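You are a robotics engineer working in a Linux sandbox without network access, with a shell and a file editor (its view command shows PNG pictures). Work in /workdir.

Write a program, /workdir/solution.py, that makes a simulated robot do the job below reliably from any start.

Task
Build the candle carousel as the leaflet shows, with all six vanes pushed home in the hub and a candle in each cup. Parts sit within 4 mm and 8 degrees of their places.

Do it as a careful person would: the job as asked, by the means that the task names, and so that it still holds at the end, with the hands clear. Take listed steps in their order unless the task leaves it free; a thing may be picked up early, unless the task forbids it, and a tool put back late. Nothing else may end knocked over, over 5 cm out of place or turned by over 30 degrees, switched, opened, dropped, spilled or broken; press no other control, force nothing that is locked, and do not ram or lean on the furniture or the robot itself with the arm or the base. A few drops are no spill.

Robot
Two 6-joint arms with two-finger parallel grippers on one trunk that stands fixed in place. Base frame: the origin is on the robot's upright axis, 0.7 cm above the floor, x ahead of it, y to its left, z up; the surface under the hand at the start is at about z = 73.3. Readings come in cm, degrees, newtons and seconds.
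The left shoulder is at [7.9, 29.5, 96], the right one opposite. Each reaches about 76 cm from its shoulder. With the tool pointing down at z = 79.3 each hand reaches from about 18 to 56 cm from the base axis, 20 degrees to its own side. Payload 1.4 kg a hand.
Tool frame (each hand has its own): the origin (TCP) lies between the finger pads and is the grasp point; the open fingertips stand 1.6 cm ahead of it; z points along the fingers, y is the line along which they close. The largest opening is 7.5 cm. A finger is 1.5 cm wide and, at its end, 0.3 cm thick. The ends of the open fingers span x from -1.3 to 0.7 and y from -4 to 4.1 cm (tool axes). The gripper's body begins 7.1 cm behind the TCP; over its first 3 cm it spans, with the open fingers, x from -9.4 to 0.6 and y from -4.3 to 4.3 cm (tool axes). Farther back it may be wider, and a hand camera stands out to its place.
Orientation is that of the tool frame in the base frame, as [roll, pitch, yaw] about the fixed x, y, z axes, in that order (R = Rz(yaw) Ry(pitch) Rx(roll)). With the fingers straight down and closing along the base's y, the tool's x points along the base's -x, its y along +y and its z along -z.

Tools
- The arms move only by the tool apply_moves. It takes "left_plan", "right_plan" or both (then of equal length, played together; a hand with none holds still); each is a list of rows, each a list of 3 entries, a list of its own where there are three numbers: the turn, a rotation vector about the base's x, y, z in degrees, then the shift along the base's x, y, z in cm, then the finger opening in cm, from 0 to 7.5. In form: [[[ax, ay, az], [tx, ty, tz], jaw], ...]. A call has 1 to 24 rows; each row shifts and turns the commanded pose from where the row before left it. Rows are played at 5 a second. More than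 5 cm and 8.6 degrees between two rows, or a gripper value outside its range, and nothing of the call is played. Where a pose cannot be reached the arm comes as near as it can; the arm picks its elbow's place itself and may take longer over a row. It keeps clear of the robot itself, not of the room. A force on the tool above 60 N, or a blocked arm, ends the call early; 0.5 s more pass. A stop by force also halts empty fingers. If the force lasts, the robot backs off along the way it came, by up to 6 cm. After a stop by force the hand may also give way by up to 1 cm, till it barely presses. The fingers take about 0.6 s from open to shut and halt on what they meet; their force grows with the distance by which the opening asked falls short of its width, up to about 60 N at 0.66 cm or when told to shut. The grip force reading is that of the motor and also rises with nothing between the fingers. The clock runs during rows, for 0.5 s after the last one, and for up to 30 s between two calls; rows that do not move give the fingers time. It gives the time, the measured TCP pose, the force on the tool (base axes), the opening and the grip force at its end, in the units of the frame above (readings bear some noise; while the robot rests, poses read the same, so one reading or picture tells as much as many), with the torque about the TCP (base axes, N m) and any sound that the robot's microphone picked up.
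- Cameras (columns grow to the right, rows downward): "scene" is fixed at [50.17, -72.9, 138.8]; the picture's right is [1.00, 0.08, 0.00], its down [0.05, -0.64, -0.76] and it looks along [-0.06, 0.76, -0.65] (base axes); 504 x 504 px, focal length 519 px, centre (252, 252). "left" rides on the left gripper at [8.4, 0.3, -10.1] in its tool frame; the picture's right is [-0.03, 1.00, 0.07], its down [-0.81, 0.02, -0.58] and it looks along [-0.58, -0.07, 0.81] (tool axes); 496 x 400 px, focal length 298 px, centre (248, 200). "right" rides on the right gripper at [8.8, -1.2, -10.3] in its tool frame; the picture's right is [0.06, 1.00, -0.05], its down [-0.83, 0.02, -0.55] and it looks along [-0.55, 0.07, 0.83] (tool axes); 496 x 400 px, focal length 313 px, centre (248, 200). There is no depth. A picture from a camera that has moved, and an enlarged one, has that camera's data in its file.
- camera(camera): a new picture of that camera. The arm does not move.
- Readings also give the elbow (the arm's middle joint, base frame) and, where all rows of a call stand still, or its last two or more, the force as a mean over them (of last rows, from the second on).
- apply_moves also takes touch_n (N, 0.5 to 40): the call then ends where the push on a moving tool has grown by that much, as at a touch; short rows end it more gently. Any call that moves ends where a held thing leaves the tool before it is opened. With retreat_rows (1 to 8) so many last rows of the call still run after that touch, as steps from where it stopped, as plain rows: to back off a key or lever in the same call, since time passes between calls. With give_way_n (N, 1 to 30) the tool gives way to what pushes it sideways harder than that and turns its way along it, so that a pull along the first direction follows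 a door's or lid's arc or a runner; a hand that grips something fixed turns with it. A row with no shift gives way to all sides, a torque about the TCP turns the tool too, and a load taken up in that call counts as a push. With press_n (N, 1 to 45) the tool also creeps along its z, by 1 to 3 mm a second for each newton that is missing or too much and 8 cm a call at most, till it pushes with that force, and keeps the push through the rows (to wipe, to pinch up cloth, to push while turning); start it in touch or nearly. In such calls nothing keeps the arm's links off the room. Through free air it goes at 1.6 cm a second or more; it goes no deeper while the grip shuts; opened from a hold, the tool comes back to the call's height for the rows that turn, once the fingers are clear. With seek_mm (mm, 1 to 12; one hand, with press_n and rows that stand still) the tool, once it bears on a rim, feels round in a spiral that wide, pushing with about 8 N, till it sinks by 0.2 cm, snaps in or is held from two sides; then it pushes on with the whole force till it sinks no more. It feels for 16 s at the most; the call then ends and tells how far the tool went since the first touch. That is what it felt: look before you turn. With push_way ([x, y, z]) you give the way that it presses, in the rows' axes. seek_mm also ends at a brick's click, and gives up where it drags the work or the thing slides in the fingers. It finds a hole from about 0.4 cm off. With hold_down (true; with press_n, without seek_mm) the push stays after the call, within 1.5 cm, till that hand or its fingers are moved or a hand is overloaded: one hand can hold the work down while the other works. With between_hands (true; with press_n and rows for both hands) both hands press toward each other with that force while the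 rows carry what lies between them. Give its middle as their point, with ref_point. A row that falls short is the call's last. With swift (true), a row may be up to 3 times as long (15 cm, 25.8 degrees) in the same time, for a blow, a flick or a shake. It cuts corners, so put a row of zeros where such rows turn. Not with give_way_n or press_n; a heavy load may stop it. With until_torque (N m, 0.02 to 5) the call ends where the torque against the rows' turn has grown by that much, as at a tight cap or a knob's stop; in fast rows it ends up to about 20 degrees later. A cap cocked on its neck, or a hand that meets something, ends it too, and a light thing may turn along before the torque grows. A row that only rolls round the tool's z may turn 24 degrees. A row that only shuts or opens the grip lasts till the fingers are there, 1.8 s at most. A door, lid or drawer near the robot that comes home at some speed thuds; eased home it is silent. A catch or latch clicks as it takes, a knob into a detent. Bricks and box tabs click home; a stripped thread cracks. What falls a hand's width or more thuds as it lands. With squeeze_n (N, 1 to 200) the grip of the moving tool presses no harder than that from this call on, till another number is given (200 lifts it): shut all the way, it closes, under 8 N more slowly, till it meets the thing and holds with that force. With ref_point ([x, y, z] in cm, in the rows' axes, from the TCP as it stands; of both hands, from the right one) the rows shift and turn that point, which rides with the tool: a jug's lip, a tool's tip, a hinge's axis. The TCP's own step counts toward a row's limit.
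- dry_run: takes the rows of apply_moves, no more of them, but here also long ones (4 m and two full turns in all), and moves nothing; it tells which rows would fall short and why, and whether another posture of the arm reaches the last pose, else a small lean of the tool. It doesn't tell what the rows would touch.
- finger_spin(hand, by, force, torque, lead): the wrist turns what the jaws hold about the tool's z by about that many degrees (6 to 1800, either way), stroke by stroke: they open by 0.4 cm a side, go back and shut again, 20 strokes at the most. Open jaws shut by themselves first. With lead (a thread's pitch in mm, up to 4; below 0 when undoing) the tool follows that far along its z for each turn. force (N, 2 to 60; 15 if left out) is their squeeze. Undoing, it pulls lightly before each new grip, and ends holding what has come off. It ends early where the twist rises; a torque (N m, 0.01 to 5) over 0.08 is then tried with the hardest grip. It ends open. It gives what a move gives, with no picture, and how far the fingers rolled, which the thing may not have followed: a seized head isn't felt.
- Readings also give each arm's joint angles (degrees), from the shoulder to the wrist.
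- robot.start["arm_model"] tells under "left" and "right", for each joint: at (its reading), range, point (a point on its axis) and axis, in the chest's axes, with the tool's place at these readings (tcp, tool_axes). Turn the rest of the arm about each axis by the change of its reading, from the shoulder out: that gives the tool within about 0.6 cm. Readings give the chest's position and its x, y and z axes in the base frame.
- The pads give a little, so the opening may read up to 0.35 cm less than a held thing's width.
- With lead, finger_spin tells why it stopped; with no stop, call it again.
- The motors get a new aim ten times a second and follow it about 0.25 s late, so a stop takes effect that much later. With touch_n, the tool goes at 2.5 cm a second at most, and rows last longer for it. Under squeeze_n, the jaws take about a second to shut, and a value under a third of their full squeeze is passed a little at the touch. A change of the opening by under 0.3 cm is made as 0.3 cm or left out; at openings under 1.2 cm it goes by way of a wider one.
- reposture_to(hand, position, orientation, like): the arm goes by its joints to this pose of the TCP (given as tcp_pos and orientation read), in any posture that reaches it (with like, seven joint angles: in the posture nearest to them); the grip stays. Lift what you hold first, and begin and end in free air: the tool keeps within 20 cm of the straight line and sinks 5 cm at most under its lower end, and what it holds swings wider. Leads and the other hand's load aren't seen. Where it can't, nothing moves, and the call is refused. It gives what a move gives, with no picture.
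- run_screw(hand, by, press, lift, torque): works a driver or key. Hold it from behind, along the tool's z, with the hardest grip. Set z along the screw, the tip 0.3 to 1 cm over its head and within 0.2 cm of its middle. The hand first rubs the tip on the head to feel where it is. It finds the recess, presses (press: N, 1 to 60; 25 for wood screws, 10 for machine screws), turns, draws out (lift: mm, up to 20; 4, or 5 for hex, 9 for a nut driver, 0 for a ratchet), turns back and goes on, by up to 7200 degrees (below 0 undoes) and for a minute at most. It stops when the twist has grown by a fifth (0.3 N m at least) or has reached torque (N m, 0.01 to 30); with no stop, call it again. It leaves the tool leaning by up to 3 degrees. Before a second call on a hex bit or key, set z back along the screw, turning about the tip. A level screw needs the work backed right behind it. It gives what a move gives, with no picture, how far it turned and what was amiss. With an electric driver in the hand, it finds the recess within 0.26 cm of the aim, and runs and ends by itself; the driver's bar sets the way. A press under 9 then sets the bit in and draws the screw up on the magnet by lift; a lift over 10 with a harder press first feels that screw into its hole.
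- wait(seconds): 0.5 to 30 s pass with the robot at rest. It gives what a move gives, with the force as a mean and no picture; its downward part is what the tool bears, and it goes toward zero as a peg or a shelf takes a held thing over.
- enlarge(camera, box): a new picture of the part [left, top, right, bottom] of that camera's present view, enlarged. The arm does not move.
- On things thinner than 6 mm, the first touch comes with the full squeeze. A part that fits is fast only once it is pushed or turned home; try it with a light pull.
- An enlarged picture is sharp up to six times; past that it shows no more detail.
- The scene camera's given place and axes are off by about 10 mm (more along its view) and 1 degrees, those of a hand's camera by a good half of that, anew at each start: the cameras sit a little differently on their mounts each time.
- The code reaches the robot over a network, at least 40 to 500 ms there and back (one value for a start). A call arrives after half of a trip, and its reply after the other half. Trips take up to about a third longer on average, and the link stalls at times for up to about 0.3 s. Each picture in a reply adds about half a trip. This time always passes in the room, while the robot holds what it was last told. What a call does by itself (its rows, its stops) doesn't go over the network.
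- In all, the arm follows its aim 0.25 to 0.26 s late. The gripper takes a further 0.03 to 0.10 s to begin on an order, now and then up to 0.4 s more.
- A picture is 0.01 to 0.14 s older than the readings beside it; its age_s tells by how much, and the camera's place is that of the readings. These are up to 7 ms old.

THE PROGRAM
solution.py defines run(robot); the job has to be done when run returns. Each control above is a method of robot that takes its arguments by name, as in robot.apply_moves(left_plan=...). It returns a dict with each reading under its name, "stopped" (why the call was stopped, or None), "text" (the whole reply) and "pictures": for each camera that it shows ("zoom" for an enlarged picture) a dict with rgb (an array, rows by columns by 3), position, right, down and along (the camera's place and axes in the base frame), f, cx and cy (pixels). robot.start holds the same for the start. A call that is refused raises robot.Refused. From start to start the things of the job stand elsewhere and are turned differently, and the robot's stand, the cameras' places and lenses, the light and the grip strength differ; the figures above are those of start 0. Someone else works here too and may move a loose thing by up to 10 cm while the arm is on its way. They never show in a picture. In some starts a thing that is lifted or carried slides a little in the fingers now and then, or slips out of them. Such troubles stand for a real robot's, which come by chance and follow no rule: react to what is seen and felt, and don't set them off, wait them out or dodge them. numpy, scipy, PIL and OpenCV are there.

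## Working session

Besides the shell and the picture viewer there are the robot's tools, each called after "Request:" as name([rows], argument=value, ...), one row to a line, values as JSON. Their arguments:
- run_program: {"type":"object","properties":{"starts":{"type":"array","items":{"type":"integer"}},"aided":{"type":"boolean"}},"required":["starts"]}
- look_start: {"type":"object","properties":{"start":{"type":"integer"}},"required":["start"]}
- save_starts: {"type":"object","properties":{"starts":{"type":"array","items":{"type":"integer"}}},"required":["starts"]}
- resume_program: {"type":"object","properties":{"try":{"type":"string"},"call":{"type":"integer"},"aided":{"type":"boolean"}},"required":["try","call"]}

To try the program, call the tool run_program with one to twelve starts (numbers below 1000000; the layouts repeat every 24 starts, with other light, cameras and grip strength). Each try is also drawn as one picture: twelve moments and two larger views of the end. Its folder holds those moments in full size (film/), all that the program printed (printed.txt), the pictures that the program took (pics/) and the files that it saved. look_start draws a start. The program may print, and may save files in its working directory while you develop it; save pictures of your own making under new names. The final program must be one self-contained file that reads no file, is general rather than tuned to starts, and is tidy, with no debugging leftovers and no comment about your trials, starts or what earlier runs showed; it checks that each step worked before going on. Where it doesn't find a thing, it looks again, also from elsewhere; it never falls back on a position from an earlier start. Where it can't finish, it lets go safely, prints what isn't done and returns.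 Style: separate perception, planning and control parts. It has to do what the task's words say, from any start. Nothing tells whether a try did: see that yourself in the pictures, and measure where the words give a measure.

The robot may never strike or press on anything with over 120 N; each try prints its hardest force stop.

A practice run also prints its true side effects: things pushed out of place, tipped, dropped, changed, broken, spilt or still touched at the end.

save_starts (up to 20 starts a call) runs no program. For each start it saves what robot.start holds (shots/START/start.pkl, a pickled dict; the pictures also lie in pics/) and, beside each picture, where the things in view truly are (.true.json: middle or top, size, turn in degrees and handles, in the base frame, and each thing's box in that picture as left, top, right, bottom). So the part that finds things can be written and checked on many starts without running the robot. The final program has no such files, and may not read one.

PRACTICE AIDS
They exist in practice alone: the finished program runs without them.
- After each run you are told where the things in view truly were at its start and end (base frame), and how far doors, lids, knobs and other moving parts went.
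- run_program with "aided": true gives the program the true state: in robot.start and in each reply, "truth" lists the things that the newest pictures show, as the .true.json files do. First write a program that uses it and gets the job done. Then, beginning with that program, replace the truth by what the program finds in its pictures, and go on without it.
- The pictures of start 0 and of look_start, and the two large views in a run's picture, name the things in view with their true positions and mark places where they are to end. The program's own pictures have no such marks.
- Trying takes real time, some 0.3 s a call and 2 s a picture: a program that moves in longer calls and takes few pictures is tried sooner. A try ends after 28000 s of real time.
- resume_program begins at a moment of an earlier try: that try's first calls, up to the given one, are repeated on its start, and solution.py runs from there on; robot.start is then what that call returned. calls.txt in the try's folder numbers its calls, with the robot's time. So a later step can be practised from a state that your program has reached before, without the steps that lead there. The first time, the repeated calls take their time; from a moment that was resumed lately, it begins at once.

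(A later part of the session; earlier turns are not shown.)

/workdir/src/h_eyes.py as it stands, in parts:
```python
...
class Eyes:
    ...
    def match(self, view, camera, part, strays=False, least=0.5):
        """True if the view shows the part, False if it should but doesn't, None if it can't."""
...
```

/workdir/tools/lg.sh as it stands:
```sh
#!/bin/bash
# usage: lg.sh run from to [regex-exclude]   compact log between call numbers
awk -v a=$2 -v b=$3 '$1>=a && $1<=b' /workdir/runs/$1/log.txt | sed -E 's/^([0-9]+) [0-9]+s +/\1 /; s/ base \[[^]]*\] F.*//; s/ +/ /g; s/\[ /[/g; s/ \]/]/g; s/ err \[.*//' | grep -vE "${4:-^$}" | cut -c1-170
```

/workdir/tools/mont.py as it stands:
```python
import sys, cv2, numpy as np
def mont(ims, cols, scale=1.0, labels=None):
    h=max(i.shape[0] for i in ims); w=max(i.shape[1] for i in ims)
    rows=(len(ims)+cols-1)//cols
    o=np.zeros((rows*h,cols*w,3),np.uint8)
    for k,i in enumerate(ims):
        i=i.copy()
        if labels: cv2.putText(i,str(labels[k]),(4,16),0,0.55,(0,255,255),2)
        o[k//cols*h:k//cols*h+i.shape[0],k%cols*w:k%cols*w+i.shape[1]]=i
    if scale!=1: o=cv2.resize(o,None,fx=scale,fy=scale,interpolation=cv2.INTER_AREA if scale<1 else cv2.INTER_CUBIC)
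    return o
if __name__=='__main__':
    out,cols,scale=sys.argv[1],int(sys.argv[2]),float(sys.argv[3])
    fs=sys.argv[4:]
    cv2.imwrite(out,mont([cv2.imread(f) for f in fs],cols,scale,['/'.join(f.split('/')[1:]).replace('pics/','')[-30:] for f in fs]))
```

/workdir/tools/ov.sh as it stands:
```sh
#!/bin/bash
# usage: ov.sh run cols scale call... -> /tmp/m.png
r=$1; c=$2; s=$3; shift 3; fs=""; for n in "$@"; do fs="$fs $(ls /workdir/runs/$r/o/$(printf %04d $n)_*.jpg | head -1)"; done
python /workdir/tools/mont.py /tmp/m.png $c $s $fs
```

```bash
cd /workdir; cat src/i_plan.py src/g_world.py
```

```text
# ----------------------------------------------------------------------------------------
# Planning: clearances, routes, viewpoints and grasps.
# ----------------------------------------------------------------------------------------

MAST_RADIUS = 6.0


class Trouble(Exception):
    """A step did not work out."""


class NoWay(Trouble):
    """A move was not made, as something is in its way."""


class Space:
    """What one arm, with whatever it holds, has to keep clear of.

    `beside` is the other arm's posture, or None if that arm will make way."""

    def __init__(self, world, arm, opening, beside, without=()):
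        self.world, self.arm, self.opening = world, arm, opening
        held, other = world.held_by(arm), world.other(arm)
        clouds = [world.points(part, SHAPES[part.kind].cloud) for part in world.parts
                  if part is not held and part not in without]
        self.guard = None if beside is None else other.guard(beside)
        if beside is not None:
            centres, radii = other.balls(beside, other.opening)
            clouds += [centres + np.outer(radii, way) for way in unit(block(*[(-1, 0, 1)] * 3))]
        self.tree = cKDTree(np.vstack(clouds))
        self.load = np.zeros((0, 3))
        if held and held not in without:
            self.load = apply(held.local, world.scale * thinned(SHAPES[held.kind].cloud, 0.8))

    def clearance(self, q):
        """Three gaps for each posture: to things, to the table's level and to the other arm."""
        world = self.world
        centres, radii = self.arm.balls(q, self.opening)
        centres = np.concatenate([centres, apply(self.arm.tool_at(q), self.load)], -2)
        radii = np.r_[radii, np.zeros(len(self.load))]
        heights = apply(inverse(world.board.pose), centres)[..., 2] - radii
        gaps = world.from_board(centres) + 0.45 * (radii < 1)  # fingers may all but touch it
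        gaps = np.minimum(gaps, length(centres[..., :2]) - MAST_RADIUS)
        for which, reach in ((radii < 1.5, 3.5), (radii >= 1.5, 8)):
            gaps[:, which] = np.minimum(gaps[:, which],
                                        self.tree.query(centres[:, which], 1, 0.03, 2, reach)[0])
        things = ((gaps - radii) * np.where(radii < 1.5, 1, 0.7)).min(1)
        things = np.minimum(things, self.arm.from_trunk(q))
        apart = spacing(*self.arm.guard(q), *self.guard) if self.guard else np.full(len(q), 9.0)
        return np.minimum(np.c_[things, heights.min(1) / 3.5, apart / 2], 2.3)

    def strain(self, tools, least=0.5):
        """A cost for each tool pose: infinite where it is out of reach or touches something."""
        q = self.arm.joints_for(tools)
        cost, gaps = self.arm.awkwardness(q), np.zeros((len(q), 3))
        lowest = apply(tools, [(-9, 0, -7), self.arm.camera.local[:3, 3]])[..., 2].min(1)
        hopeful = np.isfinite(cost) & (lowest > self.world.board.pose[2, 3])
        if hopeful.any():
            gaps[hopeful] = self.clearance(q[hopeful])
        gaps = np.minimum(gaps[:, 0], gaps[:, 2] + 0.3)
        near, close, grazing = (np.maximum(bound - gaps, 0) for bound in (1.3, 0.5, 0.2))
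        cost += 4 * near**2 + 20 * close + 150 * grazing
        return np.where(hopeful & (gaps > least), cost, np.inf)

    def _waypoints(self, start, goal):
        kinematics, nodes = self.arm.kinematics, [start, goal]
        for share, up, back in itertools.product((0, 1, 0.3, 0.7), (0, 3, 7, 12, 19, 27, 36),
                                                 (0, 4, 10, 18, 28)):
            q = start + share * (goal - start)
            detour = shift(*up * Z - back * level(q[0]))
            nodes.append(kinematics.solve(detour @ kinematics.forward(q)))
        low, high = kinematics.limits.T
        return np.vstack([nodes[:2], np.clip(nodes[2:], low + (4, 4, 20, 4, 4, 4), high - 4)])

    def route(self, goal, margin=2.0):
        """Postures that lead from the present one to the goal, away from all things."""
        if self.arm.room(goal) < 0:
            raise Trouble(f"the {self.arm.side} arm does not reach")
        nodes = self._waypoints(self.arm.q, goal)
        ends = self.clearance(nodes[:2])

        def passable(q):
            ramp = ends - 0.15 * abs(ends) - 0.25 + 0.1 * travel(q[:, None] - nodes[:2])[..., None]
            return np.all(self.clearance(q) > np.minimum(ramp.min(1), margin), 1)

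        usable = passable(nodes) | (np.arange(len(nodes)) < 2)
        cost = (travel(nodes[:, None] - nodes) + 2) * np.outer(usable, usable)
        checked = set()
        for _ in range(600):
            before = dijkstra(cost, indices=1, return_predecessors=True)[1]
            if before[0] < 0:
                break
            way = [0]
            while way[-1] != 1:
                way.append(before[way[-1]])
            for a, b in set(zip(way, way[1:])) - checked:
                checked.add((a, b))
                legs = (np.linspace(*nodes[[a, b]], int(cost[a, b] / step) + 3) for step in (6, 1))
                if not all(passable(leg[1:-1]).all() for leg in legs):
                    cost[[a, b]] *= 1.03
                    cost[:, [a, b]] *= 1.03
                    cost[a, b] = cost[b, a] = 0
            if cost[way[:-1], way[1:]].all():
                return nodes[way[1:]]
        if margin > 0.25:
            return self.route(goal, margin / 2.2)
        raise NoWay(f"the {self.arm.side} arm finds no free way")


def travel(change):
    """Roughly how far the hand moves when the joints change by so much."""
    change = np.asarray(change)
    return length(np.concatenate([change[..., [0, 4, 5]] * (0.8, 0.35, 0.2),
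                                  np.cumsum(change[..., 1:4], -1) * 0.45], -1))


def viewpoint(world, arm, target, aside, elevation, distance, spots=(), screens=()):
    """A free posture from which the hand's camera sees the target about as asked, if possible
    with none of the screens before any of the spots; or None."""
    changes = block((0, -15, 15, -35, 35), (0, -10, 10, -22, 22), (0, -5, 5, 11, 18))
    tools, eye = [], arm.camera.local[:3, 3]
    for yaw, down, far in changes + (arm.bearing(target) + aside, elevation, distance):
        sight = pointing(target, yaw, 90 - down)[:3, 2]
        tools.append(pointing(target - far * sight, yaw, 66 - down) @ shift(*-eye))
    tools, space = np.array(tools), Space(world, arm, 7.5, world.other(arm).q)
    q = arm.joints_for(tools)
    cost = space.strain(tools, 2.0) + length(changes / (15, 10, 5))
    cost += np.maximum(8 - spacing(*arm.guard(q), *space.guard), 0) / 2
    for spot in spots:
        cost += 2 * np.any([world.screens(frame, spot, apply(tools, eye)) for frame in screens], 0)
    return q[cost.argmin()] if np.isfinite(cost.min()) else None


def parked(arm):
    return arm.kinematics.solve(pointing((26, 55 * arm.outward, 106), 50 * arm.outward, 25))


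def crowded(world, arm, q):
    """Whether the other arm stands in the way of any of some postures."""
    other = world.other(arm)
    return (np.any(spacing(*arm.guard(q), *other.guard(other.q)) < 4)
            or np.any(spacing(*arm.balls(q, 7.5), *other.balls(other.q, other.opening)) < 3))


class Arm:
    """What is known of one arm: its readings, its frames and the room that it takes up."""

    SIGNS = {"left": (-1, 1, 1, 1, 1, -1), "right": (1, 1, 1, 1, -1, 1)}
    PLAY = np.array([0.15, 0.09, 0.03, 0, 0, 0])
    STIFFNESS = np.array([8000, 8000, 8000, 1000, 1000, 700]) * np.radians(1)**2
    SAG = (0.1, 0.1, 0.1, 0.25, 0.25, 0.25)
    TRUNK_CORNER = (19.7, 36.0, 88.1)

    def __init__(self, side, start, belief):
        self.side, self.belief = side, belief
        self.kinematics = Kinematics(start["arm_model"][side], np.array(start["chest position"]))
        self.q, self.opening = self._joints(start), start[f"{side}_grip_width"]
        self.outward = np.sign(self.kinematics.shoulder[1])
        self.flex = np.zeros(6)
        self.grasp = None
        stand = belief.add(Frame("stand", None, pose()), (0.7, 0.7, 0.7, 0.2, 0.2, 0))
        self.linkage = belief.add(Linkage(stand, self.kinematics, self.q), (1, 2, 2, 3, 2, 3))
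        self.tool = belief.add(Frame("tool", self.linkage, pose()), self.SAG)
        told = Rotation.from_euler("xyz", start[f"{side}_orientation"], degrees=True).as_matrix()
        mount = inverse(pose(told, start[f"{side}_tcp_pos"])) @ camera_pose(start["pictures"][side])
        self.camera = belief.add(Frame(side, self.tool, mount), (0.7, 0.7, 0.7, 0.5, 0.5, 0.5))

    def _joints(self, reply):
        angles = np.array(reply[f"{self.side}_joint angles"])[[0, 1, 3, 4, 5, 6]]
        return (angles - (0, 0, 0, 0, 90, 0)) * self.SIGNS[self.side]

    def read(self, reply):
        q = self._joints(reply)
        self.belief.fade(self.tool, pose(), self.SAG, np.exp(-0.03 - length(q - self.q) / 50))
        self.q, self.opening = q, reply[f"{self.side}_grip_width"]
        unbent = q - self.flex
        self.linkage.q = np.clip(self.linkage.q, unbent - self.PLAY, unbent + self.PLAY)
        self.linkage.correct(0)

    def tool_at(self, q):
        """Where the tool truly is at the given readings."""
        link = self.linkage
        return link.parent.pose @ self.kinematics.forward(q + link.offsets) @ self.tool.local

    def joints_for(self, tool):
        """The readings at which the tool truly has the given pose."""
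        link = self.linkage
        ideal = inverse(link.parent.pose) @ tool @ inverse(self.tool.local)
        return self.kinematics.solve(ideal) - link.offsets

    def room(self, q):
        """Degrees left before a joint's limit or the stretched elbow."""
        room = self.kinematics.room(q)
        return np.minimum(room.min(-1), (room[..., 2] - 8) / 2)

    def awkwardness(self, q):
        """A cost for each posture, infinite where it is out of reach."""
        room = self.room(q)
        cost = (np.maximum(14 - room, 0) / 7)**2 + (q[..., 4] / 70)**2 + (q[..., 5] / 150)**2
        cost += (np.maximum(48 - q[..., 2], 0) / 10)**2  # a nearly straight arm is hard to steer
        return np.where(room > 3, cost, np.inf)

    def bearing(self, point):
        return heading(point - self.kinematics.shoulder)

    def hand(self, opening):
        """Balls (centre and radius) that stand for the gripper and its camera."""
        eye = self.camera.local[:3, 3]
        stalk = [(*at, 1.0) for at in spaced((0, 0, -11), eye, 2)]
        return np.vstack([hand_balls(round(opening, 1)), (*eye + (0.6, 0, -0.8), 1.8), *stalk])

    def balls(self, q, opening):
        """Centres and radii of balls that stand for the whole arm."""
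        hand = self.hand(opening)
        joints = self.kinematics.chain(q + self.linkage.offsets)
        links = [b + (a - b) * share for a, b, count in zip(joints, joints[1:], (7, 1, 7, 2, 1))
                 for share in np.arange(count) / count]
        centres = [apply(self.tool_at(q), hand[:, :3]),
                   apply(self.linkage.parent.pose, np.stack(links, -2))]
        return np.concatenate(centres, -2), np.r_[hand[:, 3], np.full(len(links), 4.5)]

    def guard(self, q):
        """Centres and radii of the zones that the robot itself keeps free of the other arm."""
        _, elbow, _, pitch, wrist, motor, tool = self.kinematics.chain(q)
        hand = apply(tool, [self.camera.local[:3, 3], (-4.4, 0, -10)])
        links = np.stack([elbow, (elbow + pitch) / 2, pitch, wrist, motor], -2)
        return np.concatenate([links, hand], -2), np.array([7, 7, 7.8, 5, 4.5, 2.5, 4.5])

    def from_trunk(self, q):
        """How far the wrist and the hand are from the box that the robot guards round its trunk."""
        *_, pitch, wrist, motor, tool = self.kinematics.chain(q)
        hand = apply(tool, [self.camera.local[:3, 3], (0, 0, 0), (-5.2, 0, -6.7)])
        points = np.concatenate([np.stack([pitch, wrist, motor], -2), hand], -2)
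        points[..., 1] = np.abs(points[..., 1])
        beyond = points - self.TRUNK_CORNER
        gaps = length(np.maximum(beyond, 0)) + np.minimum(beyond.max(-1), 0)
        return (gaps - (0.7, 0.7, 0.7, 0, 0.4, 2.7)).min(-1)


def deflection(arm, q, point, force):
    """How far each joint must be led, in degrees, for a point of the tool to exert a force."""
    return arm.kinematics.jacobian(q + arm.linkage.offsets, point)[:3].T @ force / arm.STIFFNESS


def spacing(centres, radii, other_centres, other_radii):
    """The least gap between two sets of balls."""
    distances = length(centres[..., :, None, :] - other_centres[..., None, :, :])
    return (distances - radii[:, None] - other_radii).min((-2, -1))


class World:
    """The arms, the fixed camera, the board and the parts whose places are known."""

    def __init__(self, start):
        self.belief = Belief()
        self.arms = [Arm(side, start, self.belief) for side in ("left", "right")]
        self.overview = self.belief.add(
            Frame("scene", None, camera_pose(start["pictures"]["scene"])), (1.3, 1.3, 1.8, 1, 1, 1))
        self.board = self.base = None
        self.parts = []
        self.tried = []

    @property
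    def scale(self):
        return self.belief.scale

    def other(self, arm):
        return self.arms[arm is self.arms[0]]

    def of_kind(self, kind):
        return [part for part in self.parts if part.kind == kind]

    def the(self, kind):
        return self.of_kind(kind)[0]

    def loose(self, kind=None):
        """The parts that lie about."""
        return [part for part in self.parts if part.parent is self.board
                and part is not self.base and kind in (None, part.kind)]

    def forget(self, part):
        for child in [other for other in self.parts if other.parent is part]:
            self.forget(child)
        self.parts.remove(part)
        self.belief.remove(part)

    def held_by(self, arm):
        return next((part for part in self.parts if part.parent is arm.tool), None)

    def model(self, frame):
        """The shape of a part or a tool, and its size."""
        for arm in self.arms:
            if frame is arm.tool:
                return hand_shape(round(arm.opening, 1)), 1.0
        return SHAPES[frame.kind], self.scale

    def points(self, frame, points):
        """Points of the unit-sized model, in the room."""
        return apply(frame.pose, self.model(frame)[1] * np.asarray(points))

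    def middle(self, part):
        return self.points(part, SHAPES[part.kind].middle)

    def from_board(self, points):
        """The distance of points from the board and all that is fixed, negative inside."""
        on_board = apply(inverse(self.board.pose), points)
        return self.scale * SHAPES["board"].distance(on_board / self.scale)

    def rules_out(self, part):
        """Whether a part would lie off the table, or in a cup, whose rim looks like a candle."""
        on_board, on_base = (apply(inverse(frame.pose), self.middle(part)) / self.scale
                             for frame in (self.board, self.base))
        in_cup = length((on_base - CUPS)[:, :2]).min() < 1.5 and on_base[2] < CUP_TOP + 0.6
        return in_cup or on_board[1] < TABLE_EDGE

    def screens(self, frame, spot, eyes):
        """For each eye, whether a part or a tool stands between it and a spot, or nearly so."""
        (shape, scale), inward = self.model(frame), inverse(frame.pose)
        return shape.hides(apply(inward, eyes) / scale, apply(inward, spot) / scale, 0.6)
```

```bash
cd /workdir; tools/lg.sh 038_start485 600 700 | cut -c1-220 | head -150
```

```text
601 steer 2 True 2.2->0.7 [-0.02 0.03 -0.29 -0.16 -0.35 0.02]
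603 glide right 1 [44.4 -1.14 93.98] q [33. 34. 69. 54. 29. -55.]
603 * bridge at 0.25 [-0.1 -0.1 0.13 0. 0.6 -0.03]
604 see right bridge True q0.91 n108 s0 [0. -0. -0.02 0.03 -0.05 -0.15]
605 see left post True q0.88 n114 s1 [0.01 -0.02 0.01 -0.18 -0.09 0.04]
605 see left post True q0.83 n89 s0 [-0. -0. 0. 0.04 -0. -0.01]
605 see left bridge True q0.97 n179 s1 [0.04 -0.04 0.05 0.11 -0.03 -0.21]
606 steer 1 True 2.4->0.8 [0.02 0.02 -0.14 -0.24 -0.58 -0.12]
608 glide right 1 [44.46 -1.05 93.98] q [33. 34. 69. 54. 29. -55.]
608 * bridge at -0.4 [-0.02 -0.02 0.13 0.23 0.58 0.12]
611 see right bridge True q0.90 n116 s1 [0. -0.03 -0.18 -0.07 -0.22 -0.6]
612 see left post True q0.97 n96 s6 [0.03 0.02 0.07 -0.8 -0.4 2.42]
612 see left post True q0.86 n78 s3 [-0. 0.03 -0.09 0.32 0.4 1.47]
612 see left bridge True q0.96 n169 s4 [0.07 -0.12 -0.07 0.34 -0.15 -0.8]
612 * bridge shaken [0.12 -0.28 -1.19 -1. 1.55 0.68]
615 see right base None q0.89 n19 s1 [-0.1 -0.05 -0.16 0.16 0.49 -0.26]
615 see right bridge True q0.91 n103 s1 [-0.02 0.04 0.13 0.3 -0.23 -0.86]
616 see left base True q0.88 n117 s3 [0.02 -0.04 0.05 0.24 -0.09 0.11]
616 see left bridge True q0.92 n169 s4 [-0.08 0.05 0.07 0.57 -0.25 -0.79]
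616 * bridge pushed 3 [-0.04 0.2 0.58] [-0.19 -0.07 -0.04 -0.2 0.53 -0.14]
619 see right base None q0.94 n16 s1 [-0.13 -0.05 -0.17 0.24 0.42 -0.25]
619 see right bridge True q0.87 n101 s0 [-0.01 -0.01 0.07 0.06 -0.13 -0.51]
620 see left base True q0.91 n117 s1 [0. -0.02 0.04 0.15 0.05 0.06]
620 see left bridge True q0.90 n174 s2 [-0.11 0.02 0.06 0.37 -0.1 -0.65]
620 * bridge pushed 9 [-0.08 0.08 0.34] [-0.07 -0.03 -0.08 -0.04 0.2 -0.27]
622 grip 4.15 4.19 0.2
624 glide right 1 [44.31 -3.87 96.25] q [29. 31. 69. 60. 30. -59.]
625 see right base None q0.89 n19 s6 [0.18 -0.15 0.03 0.34 0.03 0.3]
625 see right bridge True q0.90 n157 s1 [0.02 -0.03 0.11 0.45 0.17 -0.42]
626 see left base True q0.90 n117 s1 [-0. -0.01 0.04 0.1 0.03 0.08]
626 see left bridge True q0.88 n268 s5 [0.04 0.14 0.04 0.59 -0.39 -0.72]
626 * bridge released [0. 0.08 0.84] [-0.07 -0.03 0. -0.36 0.74 -0.17]
626 CHECKPOINT before hub scale 1.0220
626 PLAN 1.5 right relay None 0.8s
626 TAKE right hub [34.94 17.85 77.57] cost 0.0 tilt 25 yaw 70 [0. 0. 3.83] [-0.15 0. 1.03]
630 glide left 1 [25.54 56.32 105.91] q [52. -0. 88. 68. -1. 2.]
634 glide right 3 [34.62 17.4 85.27] q [60. 55. 51. 44. 3. -9.]
635 see right hub True q0.92 n209 s1 [0.2 0.15 0.1 0.09 0.24 0.52]
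637 glide right 1 [34.53 17.63 81.87] q [60. 58. 54. 40. 3. -8.]
638 see right hub True q0.91 n272 s5 [-0.07 0.09 0. -0.34 -0.08 -0.17]
638 steer 0 True 0.6->0.6 [0.17 -0.14 -0.29 -0. -0.03 0.08]
640 glide right 1 [34.52 17.7 80.35] q [60. 59. 56. 37. 4. -9.]
641 steer 1 True 2.6->0.8 [-0.11 0.02 0.02 0.61 0.71 0.41]
642 see right hub True q0.91 n250 s5 [-0.02 0.05 -0.05 -0.36 -0.25 -0.14]
642 steer 0 True 0.8->0.8 [-0.1 0. 0.07 0.75 0.52 0.39]
642 * tool grasping [0.09 0.01 -0.07 -0.75 -0.52 -0.39]
643 grip 0 1.47 33.9
645 glide right 1 [34.64 17.37 82.88] q [60. 58. 51. 43. 2. -9.]
646 regain right hub True from 0.89 [0.04 -0.05 0.01 0.53 -0.03 0.18]
647 see scene base True q0.90 n139 s1 [0.02 0.08 0.01 -0. 0.01 0.01]
649 glide right 3 [43.24 -1.15 102.01] q [39. 34. 48. 69. -0. -5.]
653 glide left 1 [33.9 15.81 109.94] q [-19. -2. 82. 74. -21. 36.]
654 see right hub True q0.95 n232 s0 [0.01 -0.01 -0.04 0.54 -0.02 0.21]
655 see left turntable True q0.88 n181 s4 [0.07 0.01 -0.17 -0.03 -0.13 -1.25]
655 see left hub True q0.81 n210 s4 [-0.1 0.07 0.27 0.09 -0.18 0.1]
657 glide right 1 [43.83 -0.38 101.76] q [40. 38. 44. 70. 0. -5.]
657 steer 0 True 0.5->0.5 [0.11 -0.09 -0.02 -0.21 -0.18 0.07]
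658 see right turntable None q0.79 n14 s11 [-0.3 -0.11 -0.06 -0.13 0.23 0.5]
658 see right hub True q0.96 n233 s0 [0. -0. 0.02 0.05 0.02 -0.03]
659 see left turntable True q0.86 n178 s1 [-0.02 0.03 -0.06 0.04 0.07 -0.13]
659 see left hub True q0.82 n221 s14 [-0.04 -0.22 -0.05 0.04 -0.01 -0.12]
660 steer 1 True 4.3->0.5 [0.03 0.03 -0.46 0.44 0.23 0.41]
662 glide right 1 [43.87 -0.48 101.35] q [40. 38. 45. 70. -1. -5.]
662 * hub at 0.25 [-0.09 -0.08 0.26 -0.63 -0. -0.4]
663 see right hub True q0.94 n232 s0 [0. 0.01 -0.01 0.01 -0.02 0.02]
664 see left turntable True q0.85 n172 s1 [-0. 0.03 -0.02 -0.02 0.04 -0.1]
664 see left hub True q0.82 n212 s0 [-0.01 -0. 0.05 0.04 -0.03 0.]
666 steer 2 True 2.7->0.9 [-0.01 -0.05 -0.08 0.33 0.04 0.35]
668 glide right 1 [43.93 -0.38 101.06] q [40. 38. 45. 69. -0. -5.]
668 * hub at -0.4 [-0.05 0.01 -0.02 -0.46 0.11 -0.34]
671 see right hub True q0.95 n232 s0 [-0. 0. -0.01 0.07 -0.13 -0.03]
672 see left turntable True q0.84 n170 s0 [0. 0.02 -0.04 0. 0.14 -0.08]
672 see left hub True q0.81 n208 s1 [0.01 0.08 0.02 0.17 -0.04 0.1]
672 * hub shaken [-0.07 0.12 -0.19 0.37 -0.25 -0.17]
674 glide right 1 [43.86 -0.29 102.24] q [40. 38. 42. 71. -0. -5.]
675 steer 1 True 1.5->0.9 [0.22 0.09 0.12 0.39 -0.31 -0.08]
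676 see right hub True q0.95 n233 s0 [-0. -0.01 0.01 0.06 -0.03 -0.02]
677 see left turntable True q0.87 n174 s0 [-0. 0.03 -0.02 -0. -0.01 0.01]
677 see left hub True q0.82 n220 s11 [-0.06 -0.24 0.01 0.07 0.02 -0.22]
680 steer 3 True 5.6->0.8 [-0.03 -0.02 -0.22 0.51 0.05 0.03]
682 glide right 1 [43.98 -0.34 101.34] q [40. 38. 44. 70. -0. -5.]
682 * hub at 0.25 [-0. -0.01 0.22 -0.58 0.02 -0.03]
683 see right hub True q0.95 n232 s0 [0. 0.01 -0. -0.02 -0.09 0.02]
684 see left turntable True q0.85 n172 s0 [-0. 0.03 -0.01 -0.03 -0.02 -0.03]
684 see left hub True q0.81 n214 s2 [-0.04 -0.08 0.04 0.04 0.05 -0.08]
684 steer 0 True 0.8->0.8 [0.03 0.04 -0.16 0.58 -0.07 0.03]
686 glide right 1 [44.07 -0.27 100.9] q [40. 39. 44. 70. -0. -5.]
686 * hub at -0.4 [0.06 0.03 -0.23 -0.81 0.34 -0.03]
689 see right hub True q0.96 n232 s0 [-0.01 0.01 0. -0.02 -0.17 -0.06]
690 see left turntable True q0.84 n177 s2 [0.04 0.01 -0. -0.12 0.16 1.53]
690 see left hub True q0.82 n207 s5 [0.01 0.15 0.05 0.13 -0.04 0.07]
690 * hub shaken [0.25 0.11 -0.22 -0.58 1.24 -0.44]
692 glide right 1 [43.44 -0.62 101.88] q [40. 34. 50. 66. -0. -5.]
692 steer 0 True 0.4->0.4 [0.03 0.1 -0.09 0.16 -0.02 -0.]
693 see right turntable None q0.72 n14 s19 [-0.36 -0.13 -0.06 -0.18 0.3 0.65]
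693 see right hub True q0.95 n233 s0 [-0. -0.01 0.02 0.06 -0.07 -0.07]
694 see left turntable True q0.86 n179 s55 [-0.01 0.03 -0.03 0.04 -0.33 -1.2]
694 see left hub True q0.81 n215 s3 [-0.03 -0.1 0. 0.06 -0.02 -0.06]
697 steer 3 True 5.0->0.4 [0.01 0. -0.89 -0.46 1.02 -0.01]
699 glide right 1 [43.63 -0.39 101.42] q [40. 34. 50. 66. -0. -5.]
699 * hub at 0.25 [-0.03 0.03 0.3 0.04 -0.38 0.05]
700 see right hub True q0.94 n232 s0 [0. 0.01 0.01 -0.03 -0.03 0.04]
```

```bash
cd /workdir; tools/lg.sh 038_start485 700 1050 ' see | steer | glide ' | cut -c1-200 | head -120; grep -n -i "hub\|turntable" runs/038_start485/*.txt | grep -v "log.txt" | head -20 | cut -c1-300
```

```text
705 * hub at -0.4 [0.02 0. -0.15 -0.17 -0.49 -0.06]
709 * hub shaken [-0.13 0.05 -0.22 -0.53 0.32 -0.37]
718 * hub at 0.25 [-0.01 0.08 -0.02 -0.61 -0.12 -0.1]
726 * hub at -0.4 [-0.03 0.05 -0.14 -0.51 -0.3 -0.25]
730 * hub shaken [-0.23 0.14 -0.24 -0.04 -0.51 -0.08]
732 TROUBLE the hub does not go in ['step', 'fit_from_above', 'start_in', 'enter']
732 CHECKPOINT stock scale 1.0232
733 regain right hub True from 0.79 [0.03 0.05 -0.05 0.17 -0.09 0.49]
735 CHECKPOINT before hub scale 1.0233
735 PLAN 2.4 right relay None 0.0s
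756 * hub at 0.25 [-0.05 -0.15 0.12 -0.37 1.06 -0.27]
766 * hub at -0.4 [0.12 0. -0.07 -0.17 1.06 -0.32]
770 * hub shaken [-0.03 -0.31 -0.24 0.32 0.65 -0.6]
786 * hub at 0.25 [0.02 0.08 0.24 -0.61 0.24 -0.16]
796 * hub at -0.4 [0.05 0.09 -0.11 -0.94 0.56 -0.34]
800 * hub shaken [-0. 0.12 -0.24 -0.38 0.62 -0.5]
817 * hub at 0.25 [0.05 0.01 0.08 -0.42 -0.7 -0.4]
821 * hub at -0.4 [-0.02 0.02 -0.2 -0.46 -0.69 -0.48]
825 * hub shaken [-0.35 0.35 -0.16 -0.85 0.31 0.1]
835 * hub at 0.25 [-0.01 -0.04 0.74 -0.35 -0.32 -0.42]
839 * hub at -0.4 [0.03 0.01 -0.14 -1.02 0.46 -0.48]
843 * hub shaken [-0.38 0.05 -0.26 0.06 -0.28 -0.16]
847 * hub pushed 3 [1.87 0.02 7.43] [0.07 0.07 1.86 4.65 -5.79 0.02]
851 * hub pushed 9 [1.88 0.02 2.98] [0.08 0.05 1.88 0.45 -2.95 0.07]
855 * hub pushed 14 [1.86 0.02 2.34] [0.08 0.07 1.86 1.34 -1.92 0.]
859 * hub pushed 20 [1.81 0.02 2.89] [0.09 0.02 1.81 -1.22 -2.62 0.11]
863 * hub pushed 28 [1.73 0.03 3.27] [0.07 0.06 1.73 0.39 -3.24 0.13]
864 TROUBLE the hub does not go in ['step', 'fit_from_above', 'press_home']
864 CHECKPOINT stock scale 1.0247
867 regain right hub True from 0.86 [0.01 0.06 -0.06 -0.16 0.88 -0.01]
869 CHECKPOINT before hub scale 1.0248
869 PLAN none
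878 grip 3.19 3.17 0.0
880 TROUBLE there is no way to grasp a hub ['step', 'fit_from_above', 'fetch']
880 CHECKPOINT stock scale 1.0248
880 FORGET hub [29.52 9.75 77.77]
886 regain left turntable True from 0.90 [-0.02 0.07 -0. 1.26 -2.07 0.82]
890 regain right turntable True from 0.84 [0.06 -0.04 0.01 0.45 0.1 -0.13]
890 * turntable inspected [True, True] [0.08 0.02 0.21] [0. 0. 0. 0. -0. 0.]
890 * candle inspected [None, True] [0.04 0.01 0.45] [0. 0. 0. 0. -0. 0.]
890 * candle inspected [True, True] [0.07 0.01 1.07] [0. 0. 0. -0. -0. -0.]
890 * candle inspected [True, True] [-0. 0.03 1.23] [0. 0. 0. -0. -0. -0.]
890 * candle inspected [True, True] [0.02 0.05 0.66] [0. 0. 0. -0. -0. -0.]
890 * post inspected [True, True] [0.16 0.02 0.3] [0. 0. 0. -0. -0. -0.]
890 * post inspected [True, True] [0.06 0.01 0.17] [0. 0. 0. -0. -0. 0.]
890 * bridge inspected [True, True] [0.05 0.08 1.01] [0. 0. 0. -0. -0. -0.]
895 regain scene hub True [0.01 0.06 -0.22 1.3 0.56 -179.21]
895 vet scene hub True [0.97, 0.97]
895 discover scene 16 missing []
895 CHECKPOINT before hub scale 1.0249
895 PLAN 1.7 right relay None 1.5s
895 TAKE right hub [29.52 9.43 77.71] cost 0.1 tilt 30 yaw 77 [0. 0. 3.83] [-0.15 0. 1.03]
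906 * tool grasping [0.06 -0.06 -0.01 -0.31 0.57 -0.]
907 grip 0 1.45 33.5
910 regain right hub True from 0.88 [0.03 0.03 -0.02 1.32 -0.13 -0.04]
925 * hub at 0.25 [-0.19 -0.19 0.4 -0.1 0.3 -0.12]
931 * hub at -0.4 [0. -0.02 0.17 0.23 0.09 -0.14]
935 * hub shaken [0.05 -0.06 -0.19 -0.64 0.13 -0.37]
939 * hub pushed 3 [2.01 0.01 7.88] [0.12 0.09 2. 4.83 -6.23 0.02]
943 * hub pushed 9 [2. 0.01 3.02] [0.13 0.08 1.99 0.18 -3.01 0.09]
947 * hub pushed 14 [1.98 0.01 2.44] [0.13 0.07 1.97 0.62 -2.36 0.04]
951 * hub pushed 20 [1.94 0.02 2.37] [0.14 0.05 1.94 -0.31 -2.35 0.07]
955 * hub pushed 28 [1.92 0.02 3.41] [0.14 0.03 1.91 -2.2 -2.6 0.17]
956 TROUBLE the hub does not go in ['step', 'fit_from_above', 'press_home']
956 CHECKPOINT stock scale 1.0251
959 regain right hub True from 0.81 [0.07 0.04 -0.06 0.14 0.36 -0.17]
961 CHECKPOINT before hub scale 1.0251
961 PLAN 1.0 right relay None 0.0s
973 * hub at 0.25 [0.03 -0.04 0.51 0.27 0.8 -0.03]
981 * hub at -0.4 [-0.01 0.02 0.11 0.16 1.05 -0.02]
985 * hub shaken [0.07 -0.09 -0.17 -0.55 0.51 -0.32]
997 * hub at 0.25 [0.04 -0.02 0.27 -0.07 0.44 -0.25]
1001 * hub at -0.4 [-0.05 -0.07 -0.09 -0.06 0.69 -0.29]
1005 * hub shaken [-0.18 -0.36 -0.22 0.04 -0.24 -0.61]
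1015 * hub at 0.25 [-0.06 -0.06 0.34 -0.2 0.91 -0.05]
1019 * hub at -0.4 [0.01 -0.02 -0.09 -0.36 1.38 -0.03]
1023 * hub shaken [0.31 -0.01 -0.27 -1.5 2.22 -0.5]
1027 * hub pushed 3 [2.04 0.1 7.69] [0.16 0.07 2.03 3.8 -6.69 -0.07]
1031 * hub pushed 9 [2.07 0.11 4.48] [0.18 0.14 2.06 3.41 -2.9 -0.04]
1035 * hub pushed 14 [2.06 0.11 4.97] [0.25 0.12 2.04 0.48 -4.95 0.1]
1039 * hub pushed 20 [1.94 0.1 6.86] [0.08 0.16 1.93 1.9 6.58 -0.35]
1041 TEXT stopped in row 7 (right hand): the force on the tool passed its limit at 78 N (the readings are from after the stop); the commanded pose is now the measured one
1042 TROUBLE the right arm was stopped on its way ['step', 'fit_from_above', 'press_home', 'press', 'push', 'play']
1042 CHECKPOINT stock scale 1.0251
1045 regain right hub True from 0.60 [-3.09 -1.78 3.43 -44.3 61.47 -6.68]
1047 CHECKPOINT before hub scale 1.0251
1047 PLAN 7.2 right relay (0, 0, 3.83) 0.7s
runs/038_start485/printed.txt:2:Setback: the hub does not go in.
runs/038_start485/printed.txt:3:Setback: the hub does not go in.
runs/038_start485/printed.txt:4:Setback: there is no way to grasp a hub.
runs/038_start485/printed.txt:5:Setback: the hub does not go in.
runs/038_start485/printed.txt:7:Setback: the fingers do not get to the hub.
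runs/038_start485/printed.txt:8:Setback: the fingers do not get to the hub.
runs/038_start485/printed.txt:10:Setback: there is no way to grasp a hub.
```

```bash
cd /workdir; tools/ov.sh 038_start485 4 0.8 655 659 664 672 677 690 701 706; ls runs/038_start485/o | sed -n 1,5p
```

```text
0022_scene.jpg
0023_scene.jpg
0043_left.jpg
0046_left.jpg
0049_left.jpgls: cannot access '/workdir/runs/038_start485/o/0706_*.jpg': No such file or directory
```

View /tmp/m.png

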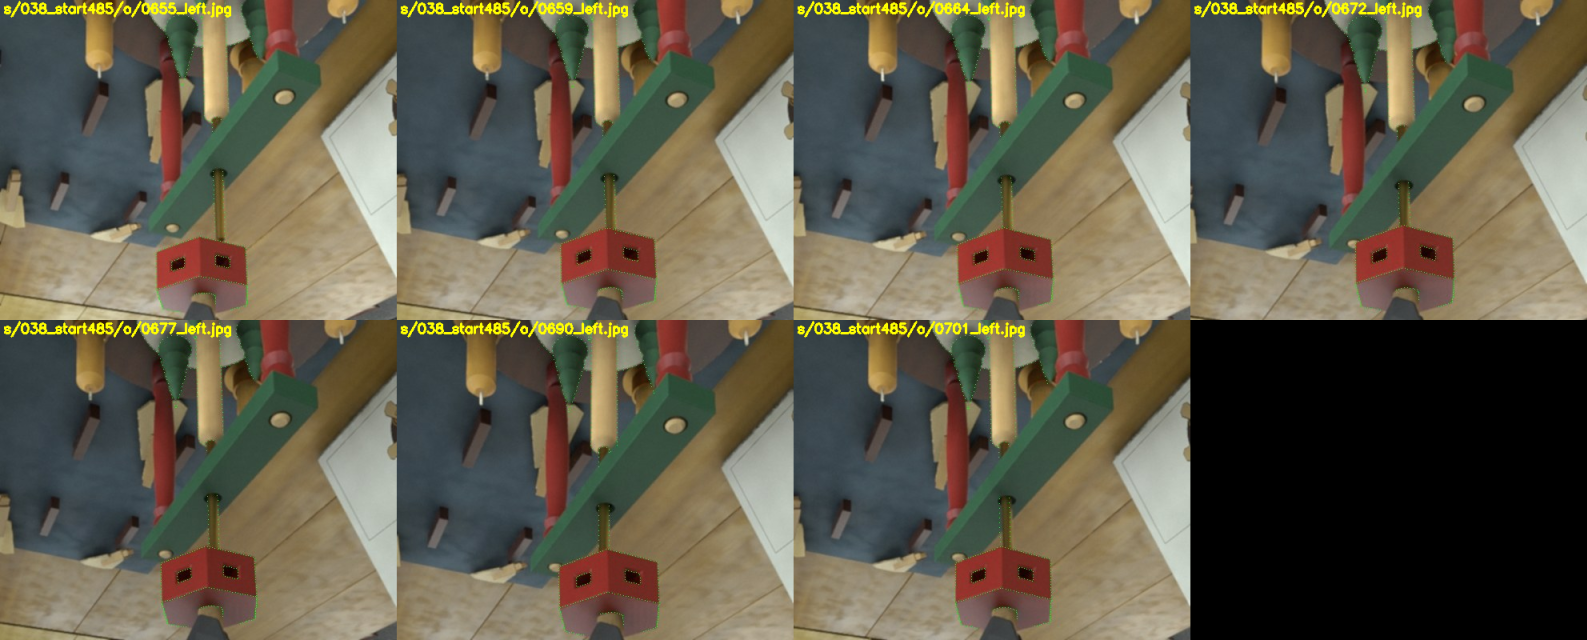

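```bash
cd /workdir; cat src/c_kit.py; sed -n 1,150p src/i_tasks.py
```

```text
# The kit at unit size. Every part's z is up as it is built in; a vane's x runs from its tenon.
PLATE_TOP, PIN_TOP, CUP_TOP, CUP_FLOOR = 1.72, 3.3, 3.07, 1.97
CUPS = block((-5.01, 5.01), (-5.98, 5.98), (0,))
POST_SPACING = 6.935
POST_SHOULDERS, POST_TOP = (1.26, 14.75), 16.05
TURNTABLE_REST, SHAFT_TOP = 2.04, 18.66
BRIDGE_THICKNESS = 1.15
HUB_FLAT, HUB_THICKNESS, HUB_BORE = 2.5, 2.26, 2.11
TENON = 1.225
BOARD_THICKNESS, TABLE_EDGE = 0.85, -28.0


def board_shape():
    """The board with its post holder and vane rests, the table, and room for the leaflet."""
    shape = Shape(1.5).faceted(block((-40.44, 40.44), (-17.8, 12.05), (-BOARD_THICKNESS, 0)), PLAIN)
    shape.step = 0.6
    shape.faceted(block((-36.59, -27.92), (5.26, 8.34), (0, 1.55)), BROWN, creases=False)
    for at in block((17.13, 31.1), (-11.49, -2.83, 5.82), (0,)):
        shape.faceted(at + block((-2.8, 2.8), (-0.41, 0.41), (0, 1.37)), BROWN, creases=False)
    table = block((-150, 150), (-150, 150), (-20, -BOARD_THICKNESS))
    leaflet = np.vstack([block((-31, 24), (18, 45), (4,)), block((-31, 24), (28,), (26,))])
    return shape.solid(table).solid(leaflet)


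def base_shape():
    shape = Shape(1.0).turned([(9.61, 0), (9.61, 1.5), (9.4, PLATE_TOP)], BROWN)
    shape.step = 0.3
    shape.turned([(0.29, PLATE_TOP), (0.29, 3.15), (0.15, PIN_TOP)], PLAIN)
    for cup in CUPS:
        shape.turned([(1.74, 1.92), (1.74, 1.97), (1.138, 1.97), (1.138, CUP_TOP)], BRASS, cup, [3])
        shape.hole(cup + (CUP_TOP - 0.08) * Z, 0.882)
    for x in (-POST_SPACING, POST_SPACING):
        shape.hole((x, 0, PLATE_TOP - 0.07), 0.44)
    return shape


def turntable_shape():
    shape = Shape(0.3).turned([(4.445, 0), (4.445, 1.51)], WHITE, creases=[1])
    shape.turned([(0.72, 1.51), (0.72, 10.4), (0.28, 10.79)], WOOD)
    shape.turned([(0.282, 10.79), (0.282, 18.5), (0.14, SHAFT_TOP)], BRASS)
    for angle in (90, 210, 330):
        shape.turned([(1.095, 2.18), (0.03, 6.44)], GREEN, 2.987 * level(angle))
    return shape


def candle_shape():
    return Shape(0.15).turned([(0.77, 0), (0.87, 0.1), (0.87, 4.79), (0.42, 5.25)], WAX)


def post_shape():
    low, high = POST_SHOULDERS
    shape = Shape(0.25).turned(
        [(0.82, low), (0.82, 2.41), (0.605, 2.78), (0.79, 3.25), (0.615, 3.61), (0.806, 7.93),
         (0.65, 12.41), (0.81, 12.95), (0.64, 13.4), (0.82, 13.9), (0.82, high)], RED)
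    shape.step = 0.15
    shape.turned([(0.32, 0), (0.44, 0.12), (0.44, low)], WOOD)
    return shape.turned([(0.44, high), (0.44, POST_TOP - 0.12), (0.32, POST_TOP)], WOOD)


def bridge_shape():
    shape = Shape().faceted(block((-8.28, 8.28), (-1.245, 1.245), (0, BRIDGE_THICKNESS)), GREEN)
    for x in (-POST_SPACING, POST_SPACING):
        shape.hole((x, 0, BRIDGE_THICKNESS - 0.08), 0.453)
    return shape.hole((0, 0, BRIDGE_THICKNESS - 0.13), 0.341)


def hub_shape():
    ring = level(np.arange(30, 360, 60)) * HUB_FLAT / np.cos(np.pi / 6)
    shape = Shape(0.15).faceted(np.vstack([ring, ring + HUB_THICKNESS * Z]), RED)
    shape.turned([(0.683, HUB_THICKNESS), (0.683, 3.43), (0.783, 3.83), (0.24, 4.66)], WOOD)
    socket = block((HUB_FLAT - 0.08,), (-0.427, 0.427), (-0.295, 0.295))[[0, 1, 3, 2, 0]]
    for angle in range(0, 360, 60):
        shape.mark((socket + HUB_THICKNESS / 2 * Z) @ rot(angle * Z).T, level(angle))
    return shape


def vane_shape():
    shape = Shape(0.2).faceted(np.vstack([block((0,), (-0.32, 0.32), (-0.2, 0.2)), block(
        (0.12, TENON), (-0.42, 0.42), (-0.295, 0.295))]), WOOD)
    shape.faceted(block((TENON, 7.51), (-0.53, 0.53), (-0.46, 0.46)), WOOD)
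    blade = np.vstack([block((x,), (-w, w), (-0.06, 0.06))
                       for x, w in ((4.08, 1.08), (10.275, 2.135), (11.24, 1.165))])
    return shape.faceted(blade @ rot(27 * X).T, WOOD, creases=False)


SHAPES = {"board": board_shape(), "base": base_shape(), "turntable": turntable_shape(),
          "candle": candle_shape(), "post": post_shape(), "bridge": bridge_shape(),
          "hub": hub_shape(), "vane": vane_shape()}


# A finger in the tool's frame: for each z, the x of its back edge and the y of its two faces.
FINGER = np.array([(-6.1, -7.7, 0.36, 2.38), (-5.0, -6.63, 0.31, 2.35), (-1.0, -3.06, 0.12, 0.74),
                   (1.55, -0.58, 0.0, 0.31), (1.68, -0.4, 0.0, 0.25)])
FINGER_FRONT, FINGERTIP = 0.61, 1.68 * Z


def finger_edges(opening, side):
    """A finger's inner back, inner front and outer front edges, from the root to the tip."""
    z, back, inner, outer = FINGER.T
    front = np.full(len(z), FINGER_FRONT)
    return [np.c_[x, side * (y + opening / 2), z]
            for x, y in ((back, inner), (0.49 - 0.025 * z, inner), (front, outer))]


@lru_cache(64)
def hand_shape(opening):
    shape = Shape(0.2).solid(block((-9.4, 0.9), (-6, 6), (-17, -5.9)))
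    for side in (1, -1):
        back, front, outer = finger_edges(opening, side)
        for rows in (slice(0, 3), slice(2, 5)):
            shape.solid(np.vstack([back[rows], front[rows], outer[rows]]))
        shape.mark(back, -side * Y, side * Y - X, paint=GREY)
        shape.mark(outer, X, side * Y - X, paint=GREY).mark(front[1:3], X, -side * Y)
        shape.mark(np.array([back[-1], front[-1], outer[-1]]), X, Z, paint=GREY)
    return shape


@lru_cache(64)
def hand_balls(opening):
    """Balls (centre and radius) that stand for the gripper when clearances are checked."""
    balls = []
    for side, z in itertools.product((1, -1), (1.6, 1.1, 0.5, -0.2, -1, -2, -3, -4, -5)):
        back, inner, outer = (np.interp(z, FINGER[:, 0], column) for column in FINGER.T[1:])
        radius = (outer - inner) / 2
        count = int((FINGER_FRONT - back) / (0.4 + radius)) + 2
        balls += [(x, side * (opening / 2 + inner + radius), z, radius)
                  for x in np.linspace(back + radius, FINGER_FRONT - radius, count)]
    balls += [(*at, 1.7) for at in block((-8, -5.6, -3.2, -0.8), (-3.3, -1.1, 1.1, 3.3), (-7.9,))]
    balls += [(-4.4, 0, z, 3.8) for z in (-11, -14, -17)]
    return np.array(balls)


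def spins(axis, step):
    return np.array([turn(angle * axis) for angle in range(0, 360, step)])


# The turns of a part that leave it just as well in its seat.
ROUND = spins(Z, 12)
SYMMETRIES = {"turntable": ROUND, "candle": ROUND, "post": ROUND, "hub": ROUND,
              "bridge": spins(Z, 180), "vane": spins(X, 180)}


@dataclass(eq=False)
class Seat:
    """Where a part belongs, at unit size: its pose on the host, how deep it goes in, the way in
    (in the part's axes), the kind of part that locks it there, and how far it can sway."""
    kind: str
    host: str
    local: np.ndarray
    depth: float
    way: np.ndarray
    lock: str = None
    sway: float = 0.03
    part: Frame = None
    retries: int = 0
    done: bool = False

    def home(self, world):
        return world.the(self.host).pose @ pose(self.local[:3, :3], world.scale * self.local[:3, 3])

    def direction(self, world):
        return self.home(world)[:3, :3] @ self.way

    def nearest(self, world, place):
        """Of the equally good poses in the seat, the one turned least from the given pose."""
        symmetries = SYMMETRIES[self.kind]
        homes = self.home(world) @ symmetries
        home = homes[length(rotvec(inverse(homes) @ place)).argmin()]
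        return spun_like(home, place) if symmetries is ROUND else home

    def errors(self, world, part):
        """How far a part is short of home, how far beside the way in, and how far askew."""
        error, way = gap(part.pose, self.nearest(world, part.pose)), self.direction(world)
        return np.array([error[:3] @ way, length(np.cross(error[:3], way)), length(error[3:])])

    def engages(self, world, part):
        return np.all(np.abs(self.errors(world, part)) < (min(self.depth, 1.3) - 0.2, 1.2, 15))

    def holds(self, world):
        return np.all(self.errors(world, self.part) < (0.3, 0.3 + 2 * self.sway, 7))

    def judge(self, world):
        """Note whether the part is home; one that yields to no more pressing is left as it is."""
        self.done = self.holds(world) or (self.retries > 4 and self.engages(world, self.part))

    def vacate(self):
        self.part, self.retries, self.done = None, 0, False

    def confine(self, world):
        """Take into the estimate that a part in the seat can only slide along its way in."""
        host, way = world.the(self.host), self.local[:3, :3] @ self.way
        across = np.eye(3) - np.outer(way, way)
        weights = block_diag(across / self.sway, across / 2.5)
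        slopes = weights @ np.c_[np.eye(6), np.r_[-self.local[:3, 3], 0, 0, 0]]
        error = gap(*inverse(host.pose) @ [self.part.pose, self.nearest(world, self.part.pose)])
        world.belief.absorb(self.part, host, slopes.T @ slopes, slopes.T @ weights @ error)


def leaflet():
    """The seats in the order of the leaflet."""
    foot = PLATE_TOP - POST_SHOULDERS[0]
    return [
        Seat("turntable", "base", shift(z=TURNTABLE_REST), PIN_TOP - TURNTABLE_REST, -Z, "bridge"),
        *(Seat("candle", "base", shift(*cup + CUP_FLOOR * Z), CUP_TOP - CUP_FLOOR, -Z)
          for cup in CUPS[[3, 1, 2, 0]]),
        *(Seat("post", "base", shift(x, 0, foot), POST_SHOULDERS[0], -Z, "bridge")
          for x in (POST_SPACING, -POST_SPACING)),
        Seat("bridge", "base", shift(z=foot + POST_SHOULDERS[1]), 5.5, -Z, "hub", 0.4),
        Seat("hub", "turntable", shift(z=SHAFT_TOP - HUB_BORE), HUB_BORE, -Z, "vane"),
        *(Seat("vane", "hub", side @ shift(HUB_FLAT - TENON, 0, HUB_THICKNESS / 2), TENON, -X)
          for side in spins(Z, 60)),
    ]


@dataclass(eq=False)
class Hold:
    """A way to pinch a part: the spot, the width there, how far the fingertips may reach past it,
    and the tool's least, best and greatest tilt. Unless `facing` turns it, the tool comes from
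    above and closes along y. A hold with `sides` of its own is not fit for seating the part."""
    spot: tuple
    width: float
    depths: tuple
    tilts: tuple
    cost: float = 0.0
    facing: np.ndarray = None
    sides: np.ndarray = None

    def grasps(self, kind, scale, plays=(2.2,)):
        least, best, most = self.tilts
        sides = SYMMETRIES[kind] if self.sides is None else self.sides
        spots = sides @ pose(self.facing, scale * np.array(self.spot))
        for depth, tilt in itertools.product(self.depths, range(least, most + 1, 5)):
            pinch = np.array([0.1 - 0.36 * depth, 0, 1.68 - 0.93 * depth])
            local = spots @ pointing(0, 0, tilt) @ shift(*-pinch)
            cost = (self.cost + min(((tilt - best) / 30)**2, abs(tilt - best) / 30)
                    + 4 * (max(self.depths) - depth))
            for play in plays:
                narrowness = 2 * (2.2 / play - 1)
                yield Grasp(self, local, pinch, scale * self.width, play, cost + narrowness)


@dataclass(eq=False)
class Grasp:
    """The tool's pose in a part's frame (a stack of poses until one is chosen), the pinched point
    of the tool, the width there, and by how much more the fingers are open before."""
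    hold: Hold
    local: np.ndarray
    pinch: np.ndarray
    width: float
    play: float
    cost: float

    @property
    def opening(self):
        return min(self.width + self.play, 7.5)


def as_held(arm, part):
    """An arm's grasp, with the part where it is now seen in the fingers."""
    return replace(arm.grasp, local=inverse(part.local))


LOW = (0.2, 0.45, 0.9)
HOLDS = {
    "turntable": [Hold((0, 0, 15), 0.56, (1.2,), (-10, 20, 90)),
                  Hold((0, 0, 9), 1.44, (1.2,), (-110, 20, 110), 1)],
    "candle": [Hold((0, 0, 3.3), 1.74, (0.6, 1.2), (-60, 20, 70)),
               Hold((0, 0, 4.2), 1.74, (0.7,), (-70, 20, 70), 1.5),
               Hold((0, 0, 1), 1.74, (0.6,), (90, 180, 270), sides=ROUND)],
    "post": [Hold((0, 0, 13), 1.64, (0.6, 1.2), (-10, 20, 90)),
             Hold((0, 0, 8), 1.6, (0.6, 1.2), (-100, 20, 100), 2)],
    "bridge": [*(Hold((x, 0, 0.55), 2.49, LOW[:2], (-10, 20, 45), cost)
                 for x, cost in ((0, 0), (-3.5, 1), (3.5, 2))),
               *(Hold((x, -0.4, 0.55), 1.15, (1.2,), (-20, 10, 40), 0, rot(90 * X) @ rot(yaw * Z))
                 for x in (-3.3, 3.3) for yaw in (0, 180))],
    "hub": [Hold((0, 0, 3.83), 1.56, (0.7,), (-100, 20, 100)),
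            Hold((0, 0, 1.13), 5, (1.2,), (-180, 180, 180), 1, rot(30 * Z), spins(Z, 60))],
    "vane": [Hold((9.4, 0, 0), 0.12, (1.2,), (5, 15, 25), 0, rot(117 * X) @ rot(90 * Y)),
             *(Hold((0.6, 0, 0), 1.05, LOW[:2], (-25, 10, 45), 4, rot(yaw * Z), spins(X, 15))
               for yaw in (0, 180)),
             *(Hold((x, 0, 0), 1.25, LOW, tilts, cost, rot(yaw * Z), spins(X, 15))
               for x, yaw, tilts, cost in (
```

```bash
cd /workdir; cat > /tmp/st.py <<'E'
import glob,re,collections,sys
for kind in sys.argv[1:]:
  print('==',kind)
  for f in sorted(glob.glob('runs/03[2348]_start*/log.txt')):
    out=[]
    for l in open(f):
        m=re.match(r'(\d+) \* %s (at -0.4|shaken|pushed \d+|released) \[(.*?)\]'%kind,l)
        if m:
            v=[float(x) for x in m[3].split()]
            if m[2]=='at -0.4': out.append('| a%.2f'%v[2])
            elif m[2]=='shaken': out.append('s%.2f/%.2f'%(v[2],(v[0]**2+v[1]**2)**.5))
            elif m[2]=='released': out.append('R')
            else: out.append('%s:%.2f'%(m[2][7:],v[0]))
    print(f[5:17],' '.join(out)[:230])
E
python /tmp/st.py hub turntable
```

```text
== hub
032_start0/l 
032_start11/ 
032_start12/ 
032_start17/ 
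032_start18/ 
032_start19/ 
032_start20/ 
032_start21/ 
032_start22/ 
032_start23/ 
032_start4/l 
032_start7/l 
033_start1/l 
033_start10/ 
033_start18/ 
033_start2/l 
033_start20/ 
033_start22/ 
033_start23/ 
033_start3/l 
033_start5/l 
033_start6/l 
033_start8/l 
033_start9/l 
034_start240 
034_start244 
034_start247 
034_start251 
034_start252 
034_start253 
034_start254 
034_start255 
034_start256 
034_start257 
034_start258 
034_start259 
038_start485 
038_start488 
038_start600 
038_start604 
038_start607 
038_start611 
038_start612 
038_start613 
038_start615 
038_start616 
038_start617 
038_start619 
== turntable
032_start0/l 
032_start11/ 
032_start12/ 
032_start17/ 
032_start18/ 
032_start19/ 
032_start20/ 
032_start21/ 
032_start22/ 
032_start23/ 
032_start4/l 
032_start7/l 
033_start1/l 
033_start10/ 
033_start18/ 
033_start2/l 
033_start20/ 
033_start22/ 
033_start23/ 
033_start3/l 
033_start5/l 
033_start6/l 
033_start8/l 
033_start9/l 
034_start240 
034_start244 
034_start247 
034_start251 
034_start252 
034_start253 
034_start254 
034_start255 
034_start256 
034_start257 
034_start258 
034_start259 
038_start485 
038_start488 
038_start600 
038_start604 
038_start607 
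038_start611 
038_start612 
038_start613 
038_start615 
038_start616 
038_start617 
038_start619 
```

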